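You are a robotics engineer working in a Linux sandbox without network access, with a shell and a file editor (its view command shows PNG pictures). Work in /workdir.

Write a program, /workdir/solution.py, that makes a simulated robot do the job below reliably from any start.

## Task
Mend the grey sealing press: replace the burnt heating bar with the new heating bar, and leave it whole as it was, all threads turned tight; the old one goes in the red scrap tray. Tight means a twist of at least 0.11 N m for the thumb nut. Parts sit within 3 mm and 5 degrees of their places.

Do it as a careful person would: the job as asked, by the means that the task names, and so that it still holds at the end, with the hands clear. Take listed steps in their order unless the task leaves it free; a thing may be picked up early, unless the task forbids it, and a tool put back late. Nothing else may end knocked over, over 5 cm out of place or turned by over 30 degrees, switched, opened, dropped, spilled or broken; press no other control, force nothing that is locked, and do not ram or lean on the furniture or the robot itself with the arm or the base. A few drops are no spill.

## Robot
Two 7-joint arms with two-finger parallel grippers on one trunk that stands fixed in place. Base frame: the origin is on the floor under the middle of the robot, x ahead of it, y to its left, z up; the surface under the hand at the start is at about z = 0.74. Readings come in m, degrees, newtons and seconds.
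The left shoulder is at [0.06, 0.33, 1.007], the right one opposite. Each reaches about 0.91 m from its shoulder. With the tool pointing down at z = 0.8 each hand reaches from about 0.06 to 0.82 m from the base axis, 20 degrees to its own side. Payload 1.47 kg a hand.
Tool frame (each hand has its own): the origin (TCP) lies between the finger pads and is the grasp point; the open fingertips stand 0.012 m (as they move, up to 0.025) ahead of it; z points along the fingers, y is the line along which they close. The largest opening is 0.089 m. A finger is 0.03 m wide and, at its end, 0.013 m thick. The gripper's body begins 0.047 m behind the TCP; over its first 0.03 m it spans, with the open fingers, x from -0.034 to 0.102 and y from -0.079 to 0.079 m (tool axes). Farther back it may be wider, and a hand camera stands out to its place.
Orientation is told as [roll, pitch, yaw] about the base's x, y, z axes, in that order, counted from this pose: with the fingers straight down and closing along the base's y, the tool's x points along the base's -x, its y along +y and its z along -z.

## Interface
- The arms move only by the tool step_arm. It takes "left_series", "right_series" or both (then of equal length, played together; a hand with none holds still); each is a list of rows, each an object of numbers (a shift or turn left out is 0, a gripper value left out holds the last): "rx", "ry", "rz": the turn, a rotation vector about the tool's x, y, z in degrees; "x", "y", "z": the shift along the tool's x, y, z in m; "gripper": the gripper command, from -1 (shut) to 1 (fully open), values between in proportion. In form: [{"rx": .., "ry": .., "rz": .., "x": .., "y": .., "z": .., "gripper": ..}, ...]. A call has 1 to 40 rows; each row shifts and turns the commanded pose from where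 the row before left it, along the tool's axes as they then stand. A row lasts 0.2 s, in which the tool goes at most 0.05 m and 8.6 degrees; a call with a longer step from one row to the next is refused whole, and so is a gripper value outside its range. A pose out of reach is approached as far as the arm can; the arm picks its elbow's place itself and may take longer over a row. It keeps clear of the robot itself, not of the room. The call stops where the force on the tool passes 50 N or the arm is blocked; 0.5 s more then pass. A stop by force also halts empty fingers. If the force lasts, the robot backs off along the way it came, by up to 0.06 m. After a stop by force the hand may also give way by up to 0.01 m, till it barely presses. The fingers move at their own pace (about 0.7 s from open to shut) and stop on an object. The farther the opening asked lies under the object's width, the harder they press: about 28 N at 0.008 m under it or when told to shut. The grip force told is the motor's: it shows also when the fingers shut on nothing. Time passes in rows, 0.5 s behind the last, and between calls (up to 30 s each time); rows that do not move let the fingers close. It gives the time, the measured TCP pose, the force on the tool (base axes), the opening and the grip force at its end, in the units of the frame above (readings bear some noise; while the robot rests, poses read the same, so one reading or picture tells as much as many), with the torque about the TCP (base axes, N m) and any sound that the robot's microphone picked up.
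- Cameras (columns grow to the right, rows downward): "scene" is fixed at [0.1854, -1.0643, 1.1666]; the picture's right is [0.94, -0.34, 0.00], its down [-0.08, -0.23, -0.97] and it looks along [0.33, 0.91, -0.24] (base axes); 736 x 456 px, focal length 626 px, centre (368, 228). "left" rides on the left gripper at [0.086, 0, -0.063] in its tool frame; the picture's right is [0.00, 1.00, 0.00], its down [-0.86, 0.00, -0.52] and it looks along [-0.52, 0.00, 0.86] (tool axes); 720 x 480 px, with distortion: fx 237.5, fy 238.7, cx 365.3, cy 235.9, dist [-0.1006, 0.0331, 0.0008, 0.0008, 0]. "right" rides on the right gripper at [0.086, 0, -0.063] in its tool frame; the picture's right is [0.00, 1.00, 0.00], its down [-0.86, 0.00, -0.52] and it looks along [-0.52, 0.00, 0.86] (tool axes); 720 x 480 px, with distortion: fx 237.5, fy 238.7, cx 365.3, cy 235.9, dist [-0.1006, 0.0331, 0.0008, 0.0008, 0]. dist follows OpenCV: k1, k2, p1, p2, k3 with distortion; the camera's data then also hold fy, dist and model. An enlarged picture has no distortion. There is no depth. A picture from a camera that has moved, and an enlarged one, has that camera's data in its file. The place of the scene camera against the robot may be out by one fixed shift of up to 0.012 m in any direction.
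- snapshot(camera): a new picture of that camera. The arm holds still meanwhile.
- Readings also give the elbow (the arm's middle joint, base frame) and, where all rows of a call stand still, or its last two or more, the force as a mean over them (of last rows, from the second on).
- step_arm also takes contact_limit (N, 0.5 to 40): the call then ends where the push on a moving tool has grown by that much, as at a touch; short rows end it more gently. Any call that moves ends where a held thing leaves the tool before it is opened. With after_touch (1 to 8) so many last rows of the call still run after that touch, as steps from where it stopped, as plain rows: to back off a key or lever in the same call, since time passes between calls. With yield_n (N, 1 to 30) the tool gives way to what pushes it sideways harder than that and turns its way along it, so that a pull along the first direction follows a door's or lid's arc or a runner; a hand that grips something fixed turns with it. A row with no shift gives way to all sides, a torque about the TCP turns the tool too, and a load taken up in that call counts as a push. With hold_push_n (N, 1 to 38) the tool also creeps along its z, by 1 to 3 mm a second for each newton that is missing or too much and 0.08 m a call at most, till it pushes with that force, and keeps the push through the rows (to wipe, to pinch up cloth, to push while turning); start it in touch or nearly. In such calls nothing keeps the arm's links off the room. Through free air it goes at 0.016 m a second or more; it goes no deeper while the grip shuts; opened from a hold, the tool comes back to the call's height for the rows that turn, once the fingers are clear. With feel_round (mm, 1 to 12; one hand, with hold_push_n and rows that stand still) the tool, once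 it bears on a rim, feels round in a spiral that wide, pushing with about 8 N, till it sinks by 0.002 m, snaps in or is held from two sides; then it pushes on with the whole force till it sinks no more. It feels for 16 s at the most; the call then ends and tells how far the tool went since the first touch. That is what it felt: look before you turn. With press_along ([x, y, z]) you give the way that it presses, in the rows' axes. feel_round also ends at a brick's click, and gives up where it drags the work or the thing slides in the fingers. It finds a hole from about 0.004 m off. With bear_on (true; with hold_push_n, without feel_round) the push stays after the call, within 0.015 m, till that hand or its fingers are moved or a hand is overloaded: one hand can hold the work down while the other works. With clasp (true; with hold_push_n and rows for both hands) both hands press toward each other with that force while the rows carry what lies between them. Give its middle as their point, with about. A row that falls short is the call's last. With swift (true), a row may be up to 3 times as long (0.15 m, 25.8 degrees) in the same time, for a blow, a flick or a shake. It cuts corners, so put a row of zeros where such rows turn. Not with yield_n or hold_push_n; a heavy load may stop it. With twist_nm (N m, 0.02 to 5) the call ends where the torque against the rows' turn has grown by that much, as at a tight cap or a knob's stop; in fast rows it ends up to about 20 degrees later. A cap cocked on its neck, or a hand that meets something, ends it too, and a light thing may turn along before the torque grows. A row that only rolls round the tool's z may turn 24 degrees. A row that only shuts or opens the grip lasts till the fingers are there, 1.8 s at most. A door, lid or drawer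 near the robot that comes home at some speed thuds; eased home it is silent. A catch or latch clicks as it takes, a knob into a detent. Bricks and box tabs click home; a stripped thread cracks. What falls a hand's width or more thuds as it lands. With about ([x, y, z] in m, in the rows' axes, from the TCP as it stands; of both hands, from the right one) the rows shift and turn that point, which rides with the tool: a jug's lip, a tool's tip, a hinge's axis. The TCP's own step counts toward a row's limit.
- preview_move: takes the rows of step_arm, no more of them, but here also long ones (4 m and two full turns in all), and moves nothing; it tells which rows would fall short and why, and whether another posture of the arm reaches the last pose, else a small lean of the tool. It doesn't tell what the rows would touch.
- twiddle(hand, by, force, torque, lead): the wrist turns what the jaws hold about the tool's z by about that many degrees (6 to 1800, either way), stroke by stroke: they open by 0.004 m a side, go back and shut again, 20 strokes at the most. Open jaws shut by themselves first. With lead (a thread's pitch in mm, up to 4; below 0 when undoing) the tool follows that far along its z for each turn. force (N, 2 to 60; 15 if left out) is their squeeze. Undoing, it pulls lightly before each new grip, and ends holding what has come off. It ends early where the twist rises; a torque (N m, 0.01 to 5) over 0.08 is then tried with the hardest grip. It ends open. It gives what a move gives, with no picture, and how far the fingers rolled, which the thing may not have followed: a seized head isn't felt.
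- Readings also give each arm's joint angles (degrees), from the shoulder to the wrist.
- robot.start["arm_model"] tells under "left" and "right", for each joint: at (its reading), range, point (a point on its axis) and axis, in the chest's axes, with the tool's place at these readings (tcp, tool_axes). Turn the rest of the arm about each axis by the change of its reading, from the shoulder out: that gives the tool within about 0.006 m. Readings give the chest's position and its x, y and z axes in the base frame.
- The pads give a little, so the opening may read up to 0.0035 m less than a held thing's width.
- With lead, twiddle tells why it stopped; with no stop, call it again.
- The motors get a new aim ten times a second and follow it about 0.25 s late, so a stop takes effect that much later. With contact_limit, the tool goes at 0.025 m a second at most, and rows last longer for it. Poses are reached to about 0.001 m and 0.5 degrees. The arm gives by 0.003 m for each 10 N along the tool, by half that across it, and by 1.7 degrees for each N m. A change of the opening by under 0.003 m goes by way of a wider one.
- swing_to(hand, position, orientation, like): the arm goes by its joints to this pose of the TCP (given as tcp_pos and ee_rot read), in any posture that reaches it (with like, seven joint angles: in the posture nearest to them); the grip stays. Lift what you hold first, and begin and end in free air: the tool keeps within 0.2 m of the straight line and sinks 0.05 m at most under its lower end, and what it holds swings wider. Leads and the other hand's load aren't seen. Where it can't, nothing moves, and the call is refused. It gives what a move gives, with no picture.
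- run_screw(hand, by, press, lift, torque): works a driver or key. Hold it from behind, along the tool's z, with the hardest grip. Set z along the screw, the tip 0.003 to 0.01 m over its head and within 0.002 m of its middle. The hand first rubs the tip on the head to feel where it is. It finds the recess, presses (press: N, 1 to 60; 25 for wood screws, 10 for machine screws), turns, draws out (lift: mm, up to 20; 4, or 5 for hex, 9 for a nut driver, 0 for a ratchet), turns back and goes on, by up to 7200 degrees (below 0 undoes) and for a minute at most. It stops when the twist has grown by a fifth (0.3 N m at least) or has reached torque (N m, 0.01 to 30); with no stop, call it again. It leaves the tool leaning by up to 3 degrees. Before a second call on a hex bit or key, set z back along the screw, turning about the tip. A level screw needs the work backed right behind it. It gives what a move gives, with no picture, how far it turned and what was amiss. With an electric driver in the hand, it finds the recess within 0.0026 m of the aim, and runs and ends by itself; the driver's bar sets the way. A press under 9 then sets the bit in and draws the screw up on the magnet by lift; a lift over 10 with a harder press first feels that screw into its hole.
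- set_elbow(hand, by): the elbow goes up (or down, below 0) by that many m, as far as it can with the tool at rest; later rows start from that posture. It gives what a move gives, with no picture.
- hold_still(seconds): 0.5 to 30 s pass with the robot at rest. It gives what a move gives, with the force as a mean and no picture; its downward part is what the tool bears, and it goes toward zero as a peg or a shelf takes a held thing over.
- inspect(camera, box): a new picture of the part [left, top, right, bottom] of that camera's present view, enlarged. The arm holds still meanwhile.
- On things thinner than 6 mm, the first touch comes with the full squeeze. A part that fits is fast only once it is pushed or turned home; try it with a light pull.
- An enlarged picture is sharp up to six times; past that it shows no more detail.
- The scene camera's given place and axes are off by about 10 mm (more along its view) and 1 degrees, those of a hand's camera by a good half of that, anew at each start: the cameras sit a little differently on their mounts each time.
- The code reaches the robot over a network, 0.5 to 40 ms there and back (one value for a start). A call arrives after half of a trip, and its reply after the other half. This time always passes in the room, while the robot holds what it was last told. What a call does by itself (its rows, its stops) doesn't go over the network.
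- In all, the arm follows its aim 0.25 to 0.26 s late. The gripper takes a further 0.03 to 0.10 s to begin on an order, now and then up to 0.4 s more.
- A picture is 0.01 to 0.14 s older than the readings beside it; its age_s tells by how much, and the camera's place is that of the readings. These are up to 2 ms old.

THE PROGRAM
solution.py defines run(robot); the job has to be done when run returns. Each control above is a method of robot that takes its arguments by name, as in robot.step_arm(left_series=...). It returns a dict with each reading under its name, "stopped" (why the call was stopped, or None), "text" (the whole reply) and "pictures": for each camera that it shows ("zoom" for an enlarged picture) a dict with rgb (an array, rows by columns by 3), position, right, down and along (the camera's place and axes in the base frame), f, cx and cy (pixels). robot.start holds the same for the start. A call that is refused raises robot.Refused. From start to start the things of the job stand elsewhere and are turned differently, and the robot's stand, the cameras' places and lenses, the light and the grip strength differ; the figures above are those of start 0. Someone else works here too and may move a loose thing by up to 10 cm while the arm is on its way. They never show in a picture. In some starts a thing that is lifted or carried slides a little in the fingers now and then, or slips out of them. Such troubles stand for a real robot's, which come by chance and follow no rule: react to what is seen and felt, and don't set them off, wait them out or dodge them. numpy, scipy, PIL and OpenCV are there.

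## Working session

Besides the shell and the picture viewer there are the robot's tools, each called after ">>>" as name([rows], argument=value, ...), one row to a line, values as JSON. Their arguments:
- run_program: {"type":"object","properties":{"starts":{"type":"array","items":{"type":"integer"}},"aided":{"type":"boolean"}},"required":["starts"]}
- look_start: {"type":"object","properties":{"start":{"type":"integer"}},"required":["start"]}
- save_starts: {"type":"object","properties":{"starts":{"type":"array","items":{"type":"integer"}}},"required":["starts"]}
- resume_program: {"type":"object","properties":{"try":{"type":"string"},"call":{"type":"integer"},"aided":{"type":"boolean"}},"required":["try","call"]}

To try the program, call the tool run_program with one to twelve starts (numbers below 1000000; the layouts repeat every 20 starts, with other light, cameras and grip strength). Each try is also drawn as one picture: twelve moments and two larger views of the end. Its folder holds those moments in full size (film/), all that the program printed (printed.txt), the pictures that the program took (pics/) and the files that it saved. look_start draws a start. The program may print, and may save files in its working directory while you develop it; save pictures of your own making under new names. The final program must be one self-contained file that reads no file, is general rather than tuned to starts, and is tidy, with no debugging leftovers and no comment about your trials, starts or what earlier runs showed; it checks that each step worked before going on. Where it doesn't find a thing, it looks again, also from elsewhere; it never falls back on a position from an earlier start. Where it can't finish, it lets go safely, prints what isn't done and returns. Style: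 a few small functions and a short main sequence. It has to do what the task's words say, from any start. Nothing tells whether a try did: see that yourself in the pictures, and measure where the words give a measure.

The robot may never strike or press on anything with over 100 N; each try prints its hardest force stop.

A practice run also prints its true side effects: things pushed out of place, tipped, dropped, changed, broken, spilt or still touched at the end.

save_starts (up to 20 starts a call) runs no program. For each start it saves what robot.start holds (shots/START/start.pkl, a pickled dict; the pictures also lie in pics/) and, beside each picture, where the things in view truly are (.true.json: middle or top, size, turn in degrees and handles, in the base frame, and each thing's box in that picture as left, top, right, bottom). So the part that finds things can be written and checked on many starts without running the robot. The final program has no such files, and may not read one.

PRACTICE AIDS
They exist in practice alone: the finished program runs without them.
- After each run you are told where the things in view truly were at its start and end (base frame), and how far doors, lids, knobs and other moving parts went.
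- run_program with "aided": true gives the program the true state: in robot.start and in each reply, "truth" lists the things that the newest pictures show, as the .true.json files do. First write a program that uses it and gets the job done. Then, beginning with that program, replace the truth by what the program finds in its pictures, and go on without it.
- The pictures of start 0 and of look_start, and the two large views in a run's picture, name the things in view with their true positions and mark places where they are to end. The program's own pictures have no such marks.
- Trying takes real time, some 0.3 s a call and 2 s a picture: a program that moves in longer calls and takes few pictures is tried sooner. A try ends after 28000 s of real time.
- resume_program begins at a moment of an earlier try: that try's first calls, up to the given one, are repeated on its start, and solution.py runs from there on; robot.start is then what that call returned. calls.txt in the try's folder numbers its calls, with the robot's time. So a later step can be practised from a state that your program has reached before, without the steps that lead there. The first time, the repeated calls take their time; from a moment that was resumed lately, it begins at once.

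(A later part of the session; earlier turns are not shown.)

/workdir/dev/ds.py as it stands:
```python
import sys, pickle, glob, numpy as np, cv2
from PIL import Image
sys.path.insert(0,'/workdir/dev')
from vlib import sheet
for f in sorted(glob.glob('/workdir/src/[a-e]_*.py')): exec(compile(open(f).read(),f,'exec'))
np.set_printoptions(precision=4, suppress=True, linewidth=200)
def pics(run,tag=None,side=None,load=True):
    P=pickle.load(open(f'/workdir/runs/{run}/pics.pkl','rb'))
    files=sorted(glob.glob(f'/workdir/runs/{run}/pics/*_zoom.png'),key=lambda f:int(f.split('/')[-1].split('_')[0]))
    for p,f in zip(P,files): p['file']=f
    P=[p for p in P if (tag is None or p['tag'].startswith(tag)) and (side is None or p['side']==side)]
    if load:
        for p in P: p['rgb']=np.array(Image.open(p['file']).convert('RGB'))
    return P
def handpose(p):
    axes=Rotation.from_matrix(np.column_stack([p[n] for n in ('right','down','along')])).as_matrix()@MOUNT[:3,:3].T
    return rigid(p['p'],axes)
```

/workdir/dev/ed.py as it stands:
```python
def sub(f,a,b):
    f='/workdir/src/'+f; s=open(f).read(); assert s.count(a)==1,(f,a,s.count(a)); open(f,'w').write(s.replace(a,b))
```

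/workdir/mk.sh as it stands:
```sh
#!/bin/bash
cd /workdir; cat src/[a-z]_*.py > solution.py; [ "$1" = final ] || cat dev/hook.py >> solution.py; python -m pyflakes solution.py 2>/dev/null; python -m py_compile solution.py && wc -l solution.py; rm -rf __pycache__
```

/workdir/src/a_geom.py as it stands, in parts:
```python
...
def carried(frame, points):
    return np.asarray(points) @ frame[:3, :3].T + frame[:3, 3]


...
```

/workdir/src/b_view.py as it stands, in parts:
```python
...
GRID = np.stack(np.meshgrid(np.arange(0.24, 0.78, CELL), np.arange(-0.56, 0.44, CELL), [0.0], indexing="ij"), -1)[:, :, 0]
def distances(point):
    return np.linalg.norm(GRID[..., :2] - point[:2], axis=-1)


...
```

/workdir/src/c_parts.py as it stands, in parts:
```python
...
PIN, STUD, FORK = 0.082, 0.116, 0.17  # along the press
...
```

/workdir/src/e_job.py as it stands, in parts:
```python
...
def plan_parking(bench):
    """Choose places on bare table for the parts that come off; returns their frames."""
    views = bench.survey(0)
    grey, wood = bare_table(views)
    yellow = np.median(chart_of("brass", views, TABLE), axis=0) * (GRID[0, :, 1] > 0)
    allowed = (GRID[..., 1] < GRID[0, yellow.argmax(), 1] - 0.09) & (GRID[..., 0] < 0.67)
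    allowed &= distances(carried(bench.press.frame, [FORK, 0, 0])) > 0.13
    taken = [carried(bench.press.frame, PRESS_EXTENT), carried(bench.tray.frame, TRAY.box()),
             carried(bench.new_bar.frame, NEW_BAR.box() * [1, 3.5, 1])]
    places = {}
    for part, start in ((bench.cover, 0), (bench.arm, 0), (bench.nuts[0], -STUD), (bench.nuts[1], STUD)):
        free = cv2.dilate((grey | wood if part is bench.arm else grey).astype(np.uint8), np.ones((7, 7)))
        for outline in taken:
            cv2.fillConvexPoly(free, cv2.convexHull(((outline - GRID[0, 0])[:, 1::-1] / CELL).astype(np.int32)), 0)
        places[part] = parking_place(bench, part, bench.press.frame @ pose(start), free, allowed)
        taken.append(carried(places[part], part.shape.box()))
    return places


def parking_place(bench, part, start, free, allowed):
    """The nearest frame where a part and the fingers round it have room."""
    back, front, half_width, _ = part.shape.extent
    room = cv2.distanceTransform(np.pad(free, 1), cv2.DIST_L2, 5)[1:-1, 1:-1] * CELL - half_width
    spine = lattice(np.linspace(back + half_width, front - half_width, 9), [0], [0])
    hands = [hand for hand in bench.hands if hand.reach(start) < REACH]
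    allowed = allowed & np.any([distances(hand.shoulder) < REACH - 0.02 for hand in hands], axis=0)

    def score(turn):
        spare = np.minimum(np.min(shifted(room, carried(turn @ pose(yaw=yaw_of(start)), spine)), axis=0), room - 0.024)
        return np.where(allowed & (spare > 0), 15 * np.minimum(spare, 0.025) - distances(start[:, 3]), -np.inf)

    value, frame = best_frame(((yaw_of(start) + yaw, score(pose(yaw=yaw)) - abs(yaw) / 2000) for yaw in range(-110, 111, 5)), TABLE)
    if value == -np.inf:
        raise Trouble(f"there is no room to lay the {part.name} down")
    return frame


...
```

View /workdir/m.png

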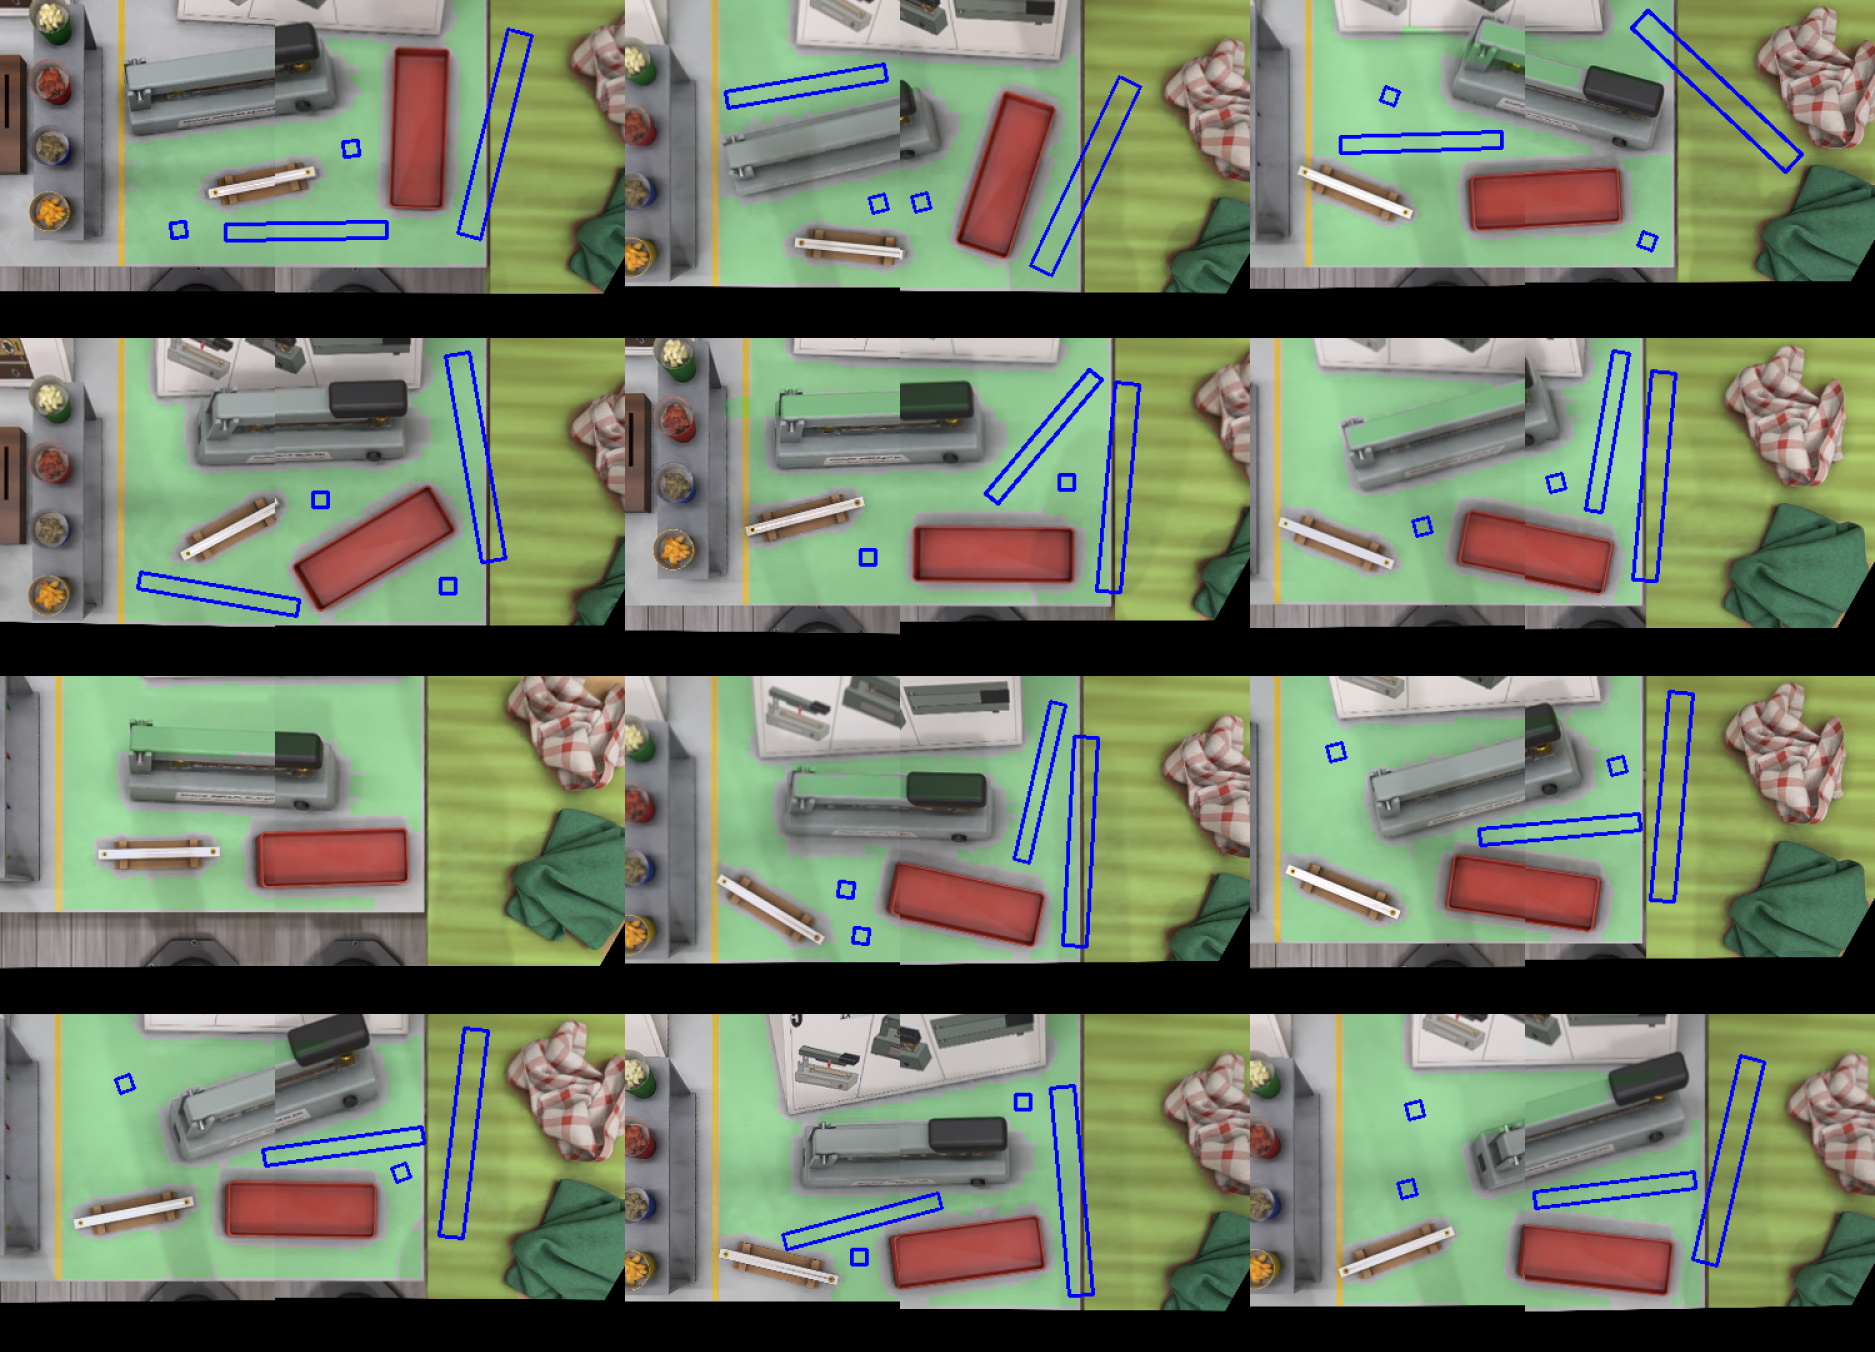

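```bash
cd /workdir/dev && python - <<'EOF'
from ed import sub
sub('e_job.py','''    allowed = (GRID[..., 1] < GRID[0, yellow.argmax(), 1] - 0.09) & (GRID[..., 0] < 0.67)
    allowed &= distances(carried(bench.press.frame, [FORK, 0, 0])) > 0.13
''','''    allowed = GRID[..., 1] < GRID[0, yellow.argmax(), 1] - 0.09  # the yellow line ends the bay
    allowed &= distances(carried(bench.press.frame, [FORK, 0, 0])) > 0.13
''')
sub('e_job.py','''        free = cv2.dilate((grey | wood if part is bench.arm else grey).astype(np.uint8), np.ones((7, 7)))
''','''        free = np.uint8(grey | wood) if part is bench.arm else cv2.dilate(np.uint8(grey), np.ones((7, 7)))
''')
sub('e_job.py','''    def score(turn):
        spare''','''    cost = distances(start[:, 3]) + 8 * np.maximum(GRID[..., 0] - 0.62, 0)

    def score(turn):
        spare''')
sub('e_job.py','''15 * np.minimum(spare, 0.025) - distances(start[:, 3])''','15 * np.minimum(spare, 0.025) - cost')
sub('e_job.py','''for hand in hands], axis=0)

    cost''','''for hand in hands], axis=0)
    cost''')
EOF
python t1.py | grep -c room; ../mk.sh
```

```text
0
877 solution.py
```

>>> run_program(starts=[0,1,3,6,12,14], aided=true)

```text
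start 0: the program ran to its end; ended at 157 s after 131 calls; force stops 0; side effects: spare arm is still touched; picture: runs/016_start0/film.png
truly, at the start (base frame, m): grey press body middle [0.619, 0.068, 0.789], turned -82.0 degrees; new heating bar middle [0.484, 0.02, 0.756], turned -79.0 degrees; cloth cover middle [0.626, 0.049, 0.798], turned -82.0 degrees; press arm middle [0.624, 0.064, 0.827], turned -82.0 degrees; thumb nut middle [0.609, 0.164, 0.803], turned -82.0 degrees; thumb nut middle [0.643, -0.066, 0.803], turned -82.0 degrees; scrap tray top [0.567, -0.23, 0.744], turned 178.0 degrees; yellow sample cone middle [0.437, 0.315, 0.806], turned -90.0 degrees; blue sample cone middle [0.513, 0.315, 0.806], turned -90.0 degrees; red sample cone middle [0.589, 0.315, 0.806], turned -90.0 degrees; cone carrier middle [0.551, 0.315, 0.782], turned -90.0 degrees; green sample cone middle [0.665, 0.315, 0.806], turned -90.0 degrees; red scrap tray middle [0.567, -0.23, 0.751], turned 178.0 degrees; card rest middle [0.484, 0.02, 0.746], turned -79.0 degrees; toothpick pot middle [0.426, 0.47, 0.769], turned -90.0 degrees; stand plinth middle [0.587, 0.53, 0.752], turned -90.0 degrees
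truly, at the end (base frame, m): grey press body middle [0.619, 0.068, 0.789], turned -82.0 degrees; new heating bar middle [0.484, 0.02, 0.756], turned -79.0 degrees; cloth cover middle [0.626, 0.049, 0.798], turned -82.0 degrees; press arm middle [0.368, -0.464, 1.032], turned 120.0 degrees; thumb nut middle [0.609, 0.164, 0.803], turned -82.0 degrees; thumb nut middle [0.643, -0.066, 0.803], turned -82.0 degrees; scrap tray top [0.567, -0.23, 0.744], turned 178.0 degrees; yellow sample cone middle [0.437, 0.315, 0.806], turned -90.0 degrees; toothpick pot middle [0.426, 0.47, 0.769], turned -90.0 degrees; blue sample cone middle [0.513, 0.315, 0.806], turned -90.0 degrees; green t-shirt middle [0.406, -0.585, 0.762]; red sample cone middle [0.589, 0.315, 0.806], turned -90.0 degrees; cone carrier middle [0.551, 0.315, 0.782], turned -90.0 degrees; stand plinth middle [0.587, 0.53, 0.752], turned -90.0 degrees; green sample cone middle [0.665, 0.315, 0.806], turned -90.0 degrees; red checked tea towel middle [0.643, -0.567, 0.759]
[#59] the press arm does not go down into its place; trying again
[#67] the press arm does not go down into its place; trying again
[#89] the press arm is not in its place; trying again
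[#120] the press arm does not go down into its place; trying again
[#128] The press is not mended: the press arm does not go down into its place

start 1: the program ran to its end; ended at 115 s after 92 calls; force stops 0; side effects: spare arm is still touched; picture: runs/016_start1/film.png
truly, at the start (base frame, m): grey press body middle [0.537, 0.101, 0.789], turned -77.0 degrees; new heating bar middle [0.385, 0.078, 0.756], turned -96.0 degrees; cloth cover middle [0.546, 0.083, 0.798], turned -77.0 degrees; press arm middle [0.542, 0.097, 0.827], turned -77.0 degrees; thumb nut middle [0.52, 0.196, 0.803], turned -77.0 degrees; thumb nut middle [0.572, -0.03, 0.803], turned -77.0 degrees; scrap tray top [0.496, -0.171, 0.744], turned 162.0 degrees; yellow sample cone middle [0.387, 0.365, 0.806], turned -90.0 degrees; blue sample cone middle [0.463, 0.365, 0.806], turned -90.0 degrees; red scrap tray middle [0.496, -0.171, 0.751], turned 162.0 degrees; red sample cone middle [0.539, 0.365, 0.806], turned -90.0 degrees; cone carrier middle [0.501, 0.365, 0.782], turned -90.0 degrees; card rest middle [0.385, 0.078, 0.746], turned -96.0 degrees; green sample cone middle [0.615, 0.365, 0.806], turned -90.0 degrees; leaflet middle [0.789, -0.05, 0.873], turned -93.0 degrees; toothpick pot middle [0.376, 0.52, 0.769], turned -90.0 degrees
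truly, at the end (base frame, m): grey press body middle [0.537, 0.101, 0.789], turned -77.0 degrees; new heating bar middle [0.385, 0.078, 0.756], turned -96.0 degrees; cloth cover middle [0.546, 0.083, 0.798], turned -77.0 degrees; press arm middle [0.365, -0.463, 1.029], turned 120.0 degrees; thumb nut middle [0.52, 0.196, 0.803], turned -77.0 degrees; thumb nut middle [0.572, -0.03, 0.803], turned -77.0 degrees; scrap tray top [0.496, -0.171, 0.744], turned 162.0 degrees; yellow sample cone middle [0.387, 0.365, 0.806], turned -90.0 degrees; blue sample cone middle [0.463, 0.365, 0.806], turned -90.0 degrees; toothpick pot middle [0.376, 0.52, 0.769], turned -90.0 degrees; red sample cone middle [0.539, 0.365, 0.806], turned -90.0 degrees; green t-shirt middle [0.356, -0.535, 0.762]; cone carrier middle [0.501, 0.365, 0.782], turned -90.0 degrees; green sample cone middle [0.615, 0.365, 0.806], turned -90.0 degrees; stand plinth middle [0.537, 0.58, 0.752], turned -90.0 degrees; red checked tea towel middle [0.593, -0.517, 0.759]
[#50] the press arm does not go down into its place; trying again
[#61] the press arm does not go down into its place; trying again
[#69] the press arm does not go down into its place; trying again
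[#79] the press arm does not go down into its place; trying again
[#89] The press is not mended: the press arm does not go down into its place

start 3: the program ran to its end; ended at 544 s after 420 calls; force stops 0; side effects: none; picture: runs/016_start3/film.png
truly, at the start (base frame, m): grey press body middle [0.615, -0.041, 0.789], turned -88.0 degrees; new heating bar middle [0.474, 0.069, 0.756], turned -62.0 degrees; cloth cover middle [0.619, -0.061, 0.798], turned -88.0 degrees; press arm middle [0.619, -0.046, 0.827], turned -88.0 degrees; thumb nut middle [0.616, 0.055, 0.803], turned -88.0 degrees; thumb nut middle [0.623, -0.177, 0.803], turned -88.0 degrees; scrap tray top [0.442, -0.162, 0.744], turned -59.0 degrees; yellow sample cone middle [0.387, 0.315, 0.806], turned -90.0 degrees; blue sample cone middle [0.463, 0.315, 0.806], turned -90.0 degrees; card rest middle [0.474, 0.069, 0.746], turned -62.0 degrees; red scrap tray middle [0.442, -0.162, 0.751], turned -59.0 degrees; red sample cone middle [0.539, 0.315, 0.806], turned -90.0 degrees; cone carrier middle [0.501, 0.315, 0.782], turned -90.0 degrees; green sample cone middle [0.615, 0.315, 0.806], turned -90.0 degrees
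truly, at the end (base frame, m): grey press body middle [0.615, -0.041, 0.789], turned -88.0 degrees; new heating bar middle [0.474, 0.069, 0.756], turned -62.0 degrees; cloth cover middle [0.674, -0.066, 0.746], turned -88.0 degrees; press arm middle [0.57, -0.412, 0.762], turned -5.0 degrees; thumb nut middle [0.519, -0.076, 0.748], turned 168.0 degrees; thumb nut middle [0.584, -0.286, 0.748], turned -178.0 degrees; burnt heating bar middle [0.619, -0.061, 0.796], turned -88.0 degrees; scrap tray top [0.442, -0.162, 0.744], turned -59.0 degrees; yellow sample cone middle [0.387, 0.315, 0.806], turned -90.0 degrees; blue sample cone middle [0.463, 0.315, 0.806], turned -90.0 degrees; toothpick pot middle [0.376, 0.47, 0.769], turned -90.0 degrees; red sample cone middle [0.539, 0.315, 0.806], turned -90.0 degrees; green t-shirt middle [0.356, -0.585, 0.762]; cone carrier middle [0.501, 0.315, 0.782], turned -90.0 degrees; stand plinth middle [0.537, 0.53, 0.752], turned -90.0 degrees; green sample cone middle [0.615, 0.315, 0.806], turned -90.0 degrees
[#344] the cloth cover slipped out of the right hand; trying again
[#363] the fingers met something on their way down; trying again
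[#381] the fingers met something on their way down; trying again
[#401] the fingers met something on their way down; trying again
[#418] The press is not mended: the fingers met something on their way down

start 6: the program ran to its end; ended at 555 s after 402 calls; force stops 0; side effects: none; picture: runs/016_start6/film.png
truly, at the start (base frame, m): grey press body middle [0.608, 0.064, 0.789], turned -93.0 degrees; new heating bar middle [0.493, 0.186, 0.756], turned -89.0 degrees; cloth cover middle [0.611, 0.044, 0.798], turned -93.0 degrees; press arm middle [0.612, 0.059, 0.827], turned -93.0 degrees; thumb nut middle [0.616, 0.16, 0.803], turned -93.0 degrees; thumb nut middle [0.606, -0.072, 0.803], turned -93.0 degrees; scrap tray top [0.486, -0.091, 0.744], turned -88.0 degrees; yellow sample cone middle [0.487, 0.415, 0.806], turned -90.0 degrees; red scrap tray middle [0.486, -0.091, 0.751], turned -88.0 degrees; card rest middle [0.493, 0.186, 0.746], turned -89.0 degrees; blue sample cone middle [0.563, 0.415, 0.806], turned -90.0 degrees; red sample cone middle [0.639, 0.415, 0.806], turned -90.0 degrees; cone carrier middle [0.601, 0.415, 0.782], turned -90.0 degrees; green sample cone middle [0.715, 0.415, 0.806], turned -90.0 degrees; green t-shirt middle [0.456, -0.485, 0.762]
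truly, at the end (base frame, m): grey press body middle [0.608, 0.065, 0.789], turned -92.0 degrees; new heating bar middle [0.493, 0.186, 0.756], turned -89.0 degrees; cloth cover middle [0.611, 0.045, 0.798], turned -92.0 degrees; press arm middle [0.585, -0.309, 0.762], turned -5.0 degrees; thumb nut middle [0.708, 0.134, 0.748], turned 64.0 degrees; thumb nut middle [0.434, 0.076, 0.748], turned 86.0 degrees; scrap tray top [0.486, -0.091, 0.744], turned -88.0 degrees; yellow sample cone middle [0.487, 0.415, 0.806], turned -90.0 degrees; blue sample cone middle [0.563, 0.415, 0.806], turned -90.0 degrees; green t-shirt middle [0.456, -0.485, 0.762]; toothpick pot middle [0.476, 0.57, 0.769], turned -90.0 degrees; red sample cone middle [0.639, 0.415, 0.806], turned -90.0 degrees; cone carrier middle [0.601, 0.415, 0.782], turned -90.0 degrees; card rest middle [0.493, 0.186, 0.746], turned -89.0 degrees; red checked tea towel middle [0.693, -0.467, 0.759]
[#59] the press arm does not go down into its place; trying again
[#68] the press arm does not go down into its place; trying again
[#80] the press arm does not go down into its place; trying again
[#88] the press arm does not go down into its place; trying again
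[#388] the right hand fell short: out of reach; trying again
[#391] the right hand fell short: out of reach; trying again
[#394] the right hand fell short: out of reach; trying again
[#397] the right hand fell short: out of reach; trying again
[#400] The press is not mended: the right hand fell short: out of reach

start 12: the program ran to its end; ended at 818 s after 666 calls; force stops 0; side effects: none; picture: runs/016_start12/film.png
truly, at the start (base frame, m): grey press body middle [0.586, 0.071, 0.789], turned -107.0 degrees; new heating bar middle [0.399, -0.007, 0.756], turned -92.0 degrees; cloth cover middle [0.584, 0.051, 0.798], turned -107.0 degrees; press arm middle [0.588, 0.065, 0.827], turned -107.0 degrees; thumb nut middle [0.617, 0.162, 0.803], turned -107.0 degrees; thumb nut middle [0.551, -0.06, 0.803], turned -107.0 degrees; scrap tray top [0.58, -0.212, 0.744], turned 172.0 degrees; yellow sample cone middle [0.437, 0.315, 0.806], turned -90.0 degrees; blue sample cone middle [0.513, 0.315, 0.806], turned -90.0 degrees; red sample cone middle [0.589, 0.315, 0.806], turned -90.0 degrees; red scrap tray middle [0.58, -0.212, 0.751], turned 172.0 degrees; card rest middle [0.399, -0.007, 0.746], turned -92.0 degrees; cone carrier middle [0.551, 0.315, 0.782], turned -90.0 degrees; green sample cone middle [0.665, 0.315, 0.806], turned -90.0 degrees; toothpick pot middle [0.426, 0.47, 0.769], turned -90.0 degrees; leaflet middle [0.85, -0.051, 0.873], turned -89.0 degrees
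truly, at the end (base frame, m): grey press body middle [0.586, 0.071, 0.789], turned -107.0 degrees; new heating bar middle [0.584, 0.05, 0.796], turned -107.0 degrees; cloth cover middle [0.584, 0.05, 0.798], turned -107.0 degrees; press arm middle [0.584, -0.408, 0.762], turned -173.0 degrees; thumb nut middle [0.404, -0.157, 0.748], turned 146.0 degrees; thumb nut middle [0.418, 0.153, 0.748], turned 38.0 degrees; burnt heating bar middle [0.581, -0.211, 0.748], turned -8.0 degrees; scrap tray top [0.58, -0.212, 0.744], turned 172.0 degrees; yellow sample cone middle [0.437, 0.315, 0.806], turned -90.0 degrees; toothpick pot middle [0.426, 0.47, 0.769], turned -90.0 degrees; blue sample cone middle [0.513, 0.315, 0.806], turned -90.0 degrees; green t-shirt middle [0.406, -0.585, 0.762]; red sample cone middle [0.589, 0.315, 0.806], turned -90.0 degrees; cone carrier middle [0.551, 0.315, 0.782], turned -90.0 degrees; stand plinth middle [0.587, 0.53, 0.752], turned -90.0 degrees; green sample cone middle [0.665, 0.315, 0.806], turned -90.0 degrees
[#481] the left hand fell short: out of reach; trying again
[#510] the cloth cover is not in its place; trying again
[#563] the cloth cover is not in its place; trying again
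[#615] the cloth cover is not in its place; trying again
[#665] The press is not mended: the cloth cover is not in its place

start 14: the program crashed; ended at 110 s after 92 calls; force stops 0; side effects: none; picture: runs/016_start14/film.png
truly, at the start (base frame, m): grey press body middle [0.576, -0.116, 0.789], turned -84.0 degrees; new heating bar middle [0.524, 0.164, 0.756], turned -113.0 degrees; cloth cover middle [0.582, -0.135, 0.798], turned -84.0 degrees; press arm middle [0.581, -0.12, 0.827], turned -84.0 degrees; thumb nut middle [0.571, -0.02, 0.803], turned -84.0 degrees; thumb nut middle [0.593, -0.251, 0.803], turned -84.0 degrees; scrap tray top [0.415, -0.141, 0.744], turned -90.0 degrees; yellow sample cone middle [0.437, 0.315, 0.806], turned -90.0 degrees; blue sample cone middle [0.513, 0.315, 0.806], turned -90.0 degrees; card rest middle [0.524, 0.164, 0.746], turned -113.0 degrees; red sample cone middle [0.589, 0.315, 0.806], turned -90.0 degrees; cone carrier middle [0.551, 0.315, 0.782], turned -90.0 degrees; green sample cone middle [0.665, 0.315, 0.806], turned -90.0 degrees; red scrap tray middle [0.415, -0.141, 0.751], turned -90.0 degrees; toothpick pot middle [0.426, 0.47, 0.769], turned -90.0 degrees
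truly, at the end (base frame, m): grey press body middle [0.576, -0.116, 0.789], turned -84.0 degrees; new heating bar middle [0.524, 0.164, 0.756], turned -113.0 degrees; cloth cover middle [0.582, -0.135, 0.798], turned -84.0 degrees; press arm middle [0.57, -0.411, 0.762], turned -4.0 degrees; thumb nut middle [0.571, -0.02, 0.803], turned -84.0 degrees; thumb nut middle [0.593, -0.251, 0.803], turned -84.0 degrees; scrap tray top [0.415, -0.141, 0.744], turned -90.0 degrees; red checked tea towel middle [0.643, -0.567, 0.759]; green t-shirt middle [0.406, -0.585, 0.762]; yellow sample cone middle [0.437, 0.315, 0.806], turned -90.0 degrees; toothpick pot middle [0.426, 0.47, 0.769], turned -90.0 degrees; blue sample cone middle [0.513, 0.315, 0.806], turned -90.0 degrees; red scrap tray middle [0.415, -0.141, 0.751], turned -90.0 degrees; red sample cone middle [0.589, 0.315, 0.806], turned -90.0 degrees; cone carrier middle [0.551, 0.315, 0.782], turned -90.0 degrees; leaflet middle [0.821, -0.103, 0.873], turned -86.0 degrees
[#55] the press arm does not go down into its place; trying again
[#64] the press arm does not go down into its place; trying again
[#74] the press arm does not go down into its place; trying again
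[#83] the press arm does not go down into its place; trying again
[#91] The press is not mended: the press arm slipped out of the right hand
Traceback (most recent call last):
  File "solution.py", line 875, in run
    try: _run(s)
         ~~~~^^^
  File "solution.py", line 820, in run
    hand.withdraw()
    ~~~~~~~~~~~~~^^
  File "solution.py", line 428, in withdraw
    self.travel(pose(0.36, 0.45 * self.sign, 1.06, 60 * self.sign))
    ~~~~~~~~~~~^^^^^^^^^^^^^^^^^^^^^^^^^^^^^^^^^^^^^^^^^^^^^^^^^^^^
  File "solution.py", line 418, in travel
    self.rise()
    ~~~~~~~~~^^
  File "solution.py", line 414, in rise
    self.go(pose(z=TRAVEL - self.aim[2, 3]) @ self.aim, 0.02)
    ~~~~~~~^^^^^^^^^^^^^^^^^^^^^^^^^^^^^^^^^^^^^^^^^^^^^^^^^^
  File "solution.py", line 386, in go
    raise Trouble(f"the {self.side} hand fell short: {stopped or 'out of reach'}")
<run_path>.Trouble: the right hand fell short: stopped in row 3 (right hand): the held thing left the tool; the commanded pose is now the measured one
```

```bash
cd /workdir && ls && cat mk.sh && cat src/a_geom.py src/b_view.py
```

```text
dev
lg.sh
m.png
m_scene0.png
m_scene1.png
mk.sh
mont.py
pics
runs
shots
solution.py
src
start0
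summ.py
#!/bin/bash
cd /workdir; cat src/[a-z]_*.py > solution.py; [ "$1" = final ] || cat dev/hook.py >> solution.py; python -m pyflakes solution.py 2>/dev/null; python -m py_compile solution.py && wc -l solution.py; rm -rf __pycache__
"""Replaces the burnt heating bar of the sealing press.

The press is a stack: body, heating bar on two pins, cloth cover on two studs, two thumb nuts, arm in its forks.
The parts are found with the hand cameras, which are calibrated on their own fingers, and are seated by touch.
"""
import itertools
from dataclasses import dataclass

import cv2
import numpy as np
from scipy.spatial.transform import Rotation

UP = np.array([0.0, 0.0, 1.0])
TABLE = 0.74


# ---------------------------------------------------------------- poses (4 x 4 matrices)

def pose(x=0.0, y=0.0, z=0.0, yaw=0.0):
    return rigid([x, y, z], Rotation.from_euler("z", yaw, degrees=True).as_matrix())


def rigid(position, axes):
    return np.vstack([np.column_stack([axes, position]), [0, 0, 0, 1]])


def nudge(step):
    """The pose for a shift and a rotation vector."""
    return rigid(step[:3], Rotation.from_rotvec(step[3:]).as_matrix())


def between(a, b):
    """The shift and rotation vector that lead from pose a to pose b, in a's axes."""
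    change = np.linalg.inv(a) @ b
    return np.r_[change[:3, 3], Rotation.from_matrix(change[:3, :3]).as_rotvec()]


def carried(frame, points):
    return np.asarray(points) @ frame[:3, :3].T + frame[:3, 3]


def yaw_of(frame):
    return np.degrees(np.arctan2(frame[1, 0], frame[0, 0]))


def apart(a, b):
    """The level distance between two poses."""
    return np.linalg.norm(a[:2, 3] - b[:2, 3])


def unit(vectors):
    return vectors / np.linalg.norm(vectors, axis=-1, keepdims=True)


def lattice(xs, ys, zs):
    return np.array([(x, y, z) for x in xs for y in ys for z in zs], float)



# ---------------------------------------------------------------- pictures

SHADES = {  # each is low on the bare bench and near 1 on its material
    "brass": lambda r, g, b: (g - b) / np.clip(g, 0.3, 0.8) / 0.6,
    "cloth": lambda r, g, b: np.minimum((r - b) / (r + 0.1), 2 * (g - b) / (g + 0.1)) / 0.36,
    "red": lambda r, g, b: (r - 1.3 * g) / (r + 0.1) / 0.35,
    "black": lambda r, g, b: (0.66 - np.maximum(r, g)) / 0.4,
    "pale": lambda r, g, b: (g - 0.8) / 0.6,
    "dim": lambda r, g, b: (1.1 - r) / 0.6,
    "green": lambda r, g, b: (g - r) / (g + 0.1) / 0.04,
}


def bench_colour(rgb):
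    pixels = rgb.reshape(-1, 3).astype(float)
    grey = (pixels.max(axis=1) < 1.25 * pixels.min(axis=1)) & (pixels.min(axis=1) > 0.6 * np.median(pixels))
    return np.median(pixels[grey], axis=0)


class View:
    """An undistorted picture, white-balanced on the bench, and its camera's pose."""

    def __init__(self, picture, camera, tint):
        self.rgb = (picture["rgb"] / tint).astype(np.float32)
        self.camera, self.eye = camera, camera[:3, 3]
        self.focal = picture["f"]
        self.centre = np.array([picture["cx"], picture["cy"]]) - 0.5
        self.clear = np.ones(self.rgb.shape[:2], np.float32)

    def pixels(self, points):
        local = carried(np.linalg.inv(self.camera), points)
        return (self.centre + self.focal * local[..., :2] / np.maximum(local[..., 2:], 0.005)).astype(np.float32)

    def hide(self, points):
        cv2.fillConvexPoly(self.clear, cv2.convexHull(self.pixels(points).astype(np.int32)), 0)

    def colours(self, points):
        """The colours at a 2-D array of points, and which of these are in sight."""
        at = self.pixels(points)
        return cv2.remap(self.rgb, at, None, cv2.INTER_LINEAR), cv2.remap(self.clear, at, None, cv2.INTER_LINEAR) > 0.99

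    def shade(self, name, points):
        rgb, seen = self.colours(points)
        return np.clip(SHADES[name](*np.moveaxis(rgb, -1, 0)), 0, 1), seen


# ---------------------------------------------------------------- outlines and their fit to close pictures

@dataclass
class Outline:
    """Points on an edge, run anticlockwise round a shade; wall is the height of the side below it."""
    shade: str
    points: np.ndarray
    tangents: np.ndarray
    wall: float = 0.0


def lines(shade, segments, wall=0.0):
    segments = np.array(segments, float)
    points = np.concatenate([np.linspace(start, end, 24) for start, end in segments])
    return Outline(shade, points, np.repeat(unit(segments[:, 1] - segments[:, 0]), 24, axis=0), wall)


def sides(shade, back, front, y, z, wall=0.0):
    return lines(shade, [[(back, -y, z), (front, -y, z)], [(front, y, z), (back, y, z)]], wall)


def ends(shade, back, front, y, wall=0.0):
    """Two cross edges, each given by its x and z."""
    (x0, z0), (x1, z1) = back, front
    return lines(shade, [[(x0, y, z0), (x0, -y, z0)], [(x1, -y, z1), (x1, y, z1)]], wall)


def ring(x, radius, z, count):
    angles = np.linspace(0, 2 * np.pi, count, endpoint=False)
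    return np.column_stack([x + radius * np.cos(angles), radius * np.sin(angles), np.full(count, z)])


def circle(shade, x, radius, z, wall=0.0):
    return Outline(shade, ring(x, radius, z, 32), np.cross(UP, ring(0, 1, 0, 32)), wall)


def edges(outline, frame, view, reach):
    """Look across the outline for its edge: the points in sight, the ways across, the offsets, the contrasts."""
    points, tangents = carried(frame, outline.points), outline.tangents @ frame[:3, :3].T
    facing = np.sum(np.cross(tangents, frame[:3, 2]) * (view.eye - points), axis=1) > 0
    points = points - np.outer(facing * outline.wall, frame[:3, 2])
    across = unit(np.cross(points - view.eye, tangents))
    offsets = np.linspace(-1.5 * reach, 1.5 * reach, 61)
    profile, seen = view.shade(outline.shade, points[:, None] + offsets[:, None] * across[:, None])
    fall = cv2.filter2D(profile, -1, np.array([[1, 2, 2, 1, 0, -1, -2, -2, -1]]) / 6)[:, 10:-10]
    near = fall >= 0.7 * fall.max(axis=1, keepdims=True)
    near &= np.abs(np.arange(41) - fall.argmax(axis=1)[:, None]) < 8
    offset = np.sum(near * fall * offsets[10:-10], axis=1) / np.maximum(np.sum(near * fall, axis=1), 1e-6)
    seen = seen[:, 10:-10].all(axis=1)
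    return points[seen], across[seen], offset[seen], fall.max(axis=1)[seen]


def agreement(outlines, frame, views):
    """The share of its points in sight that lie on an edge, for the worst of the outlines."""
    shares = []
    for outline in outlines:
        _, _, offset, contrast = map(np.concatenate, zip(*(edges(outline, frame, view, 0.002) for view in views)))
        shares.append(np.sum((np.abs(offset) < 0.0009) & (contrast > 0.08)) / max(len(offset), 16))
    return min(shares)


def fit(outlines, views, start, freedom, reach):
    """Shift and turn a frame, by about its freedom (m, degrees), till its outlines lie on edges within reach."""
    stiffness = 0.0003 / np.maximum(np.r_[freedom[:3], np.radians(freedom[3:])], 1e-7)
    frame = start
    for reach in np.r_[reach, np.geomspace(reach, 0.001, 6), 0.001]:
        found = [edges(outline, frame, view, reach) for view in views for outline in outlines]
        points, across, offset, contrast = map(np.concatenate, zip(*found))
        slopes = np.hstack([across @ frame[:3, :3], np.cross(points - frame[:3, 3], across) @ frame[:3, :3]])
        step = np.zeros(6)
        for scale in (1.0, 0.5, 0.25, 0.15, 0.15):
            miss = offset - slopes @ step
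            weight = np.clip(contrast / 0.2, 0, 1) / (1 + (miss / (scale * reach)) ** 2)
            step = np.linalg.solve(slopes.T * weight @ slopes + np.diag(stiffness ** 2),
                                   slopes.T * weight @ offset - stiffness ** 2 * between(start, frame))
        frame = frame @ nudge(step)
    return frame


# ---------------------------------------------------------------- charts of the bench, from wide pictures

CELL = 0.002
GRID = np.stack(np.meshgrid(np.arange(0.24, 0.78, CELL), np.arange(-0.56, 0.44, CELL), [0.0], indexing="ij"), -1)[:, :, 0]


def distances(point):
    return np.linalg.norm(GRID[..., :2] - point[:2], axis=-1)


def shifted(chart, offsets):
    """For each offset, the chart as read that far from each of its cells."""
    cells = np.round(offsets[:, :2] / CELL).astype(int)
    margin, (rows, columns) = np.abs(cells).max(), chart.shape
    padded = np.pad(chart, margin)
    return [padded[i:i + rows, j:j + columns] for i, j in cells + margin]


def best_frame(scores, z):
    """The highest score of (yaw, chart of scores) pairs, and its frame."""
    score, cell, yaw = max((chart.max(), chart.argmax(), yaw) for yaw, chart in scores)
    return score, pose(*GRID.reshape(-1, 3)[cell, :2], z, yaw)


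def chart_of(shade, views, z):
    """A shade over the level at a height, as the mean of the views that see each cell."""
    values, seen = zip(*(view.shade(shade, GRID + UP * z) for view in views))
    return np.sum(np.multiply(values, seen), axis=0) / np.maximum(np.sum(seen, axis=0, dtype=np.float32), 1)


def search(shape, views, z, bias):
    """Where a shape that lies at a height shows all of its marks best: the score and the frame."""
    charts = [chart_of(shade, views, z + on[0, 2]) for shade, on, _ in shape.marks]

    def score(turn):
        return np.min([sum(shifted(chart, carried(turn, on))) / len(on) - sum(shifted(chart, carried(turn, off))) / len(off)
                       for chart, (_, on, off) in zip(charts, shape.marks)], axis=0)

    return best_frame(((yaw, score(pose(yaw=yaw)) + bias) for yaw in range(0, shape.period, 3)), z)


def bare_table(views):
    """Charts of where the grey bench lies bare, and the wooden table beside it."""
    bench, wood = np.zeros((2, *GRID.shape[:2]), bool)
    for view in views:
        rgb, seen = view.colours(GRID + UP * TABLE)
        r, g, b = np.moveaxis(cv2.GaussianBlur(rgb, (0, 0), 1) + 0.01, -1, 0)
        smooth = np.hypot(*np.gradient(np.log(g))) < 0.02
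        bench |= wide_patches(seen & smooth & (np.abs(r / b - 1) < 0.12) & (g > 0.7))
        wood |= wide_patches(seen & (np.abs(r / g - 1.25) < 0.22) & (np.abs(b / g - 0.65) < 0.18) & (g > 0.55))
    return bench, wood


def wide_patches(chart):
    opened = cv2.morphologyEx(chart.astype(np.uint8), cv2.MORPH_OPEN, np.ones((7, 7)))
    _, labels, stats, _ = cv2.connectedComponentsWithStats(opened, connectivity=4)
    return (labels > 0) & (stats[labels, cv2.CC_STAT_AREA] * CELL ** 2 > 0.015)
```

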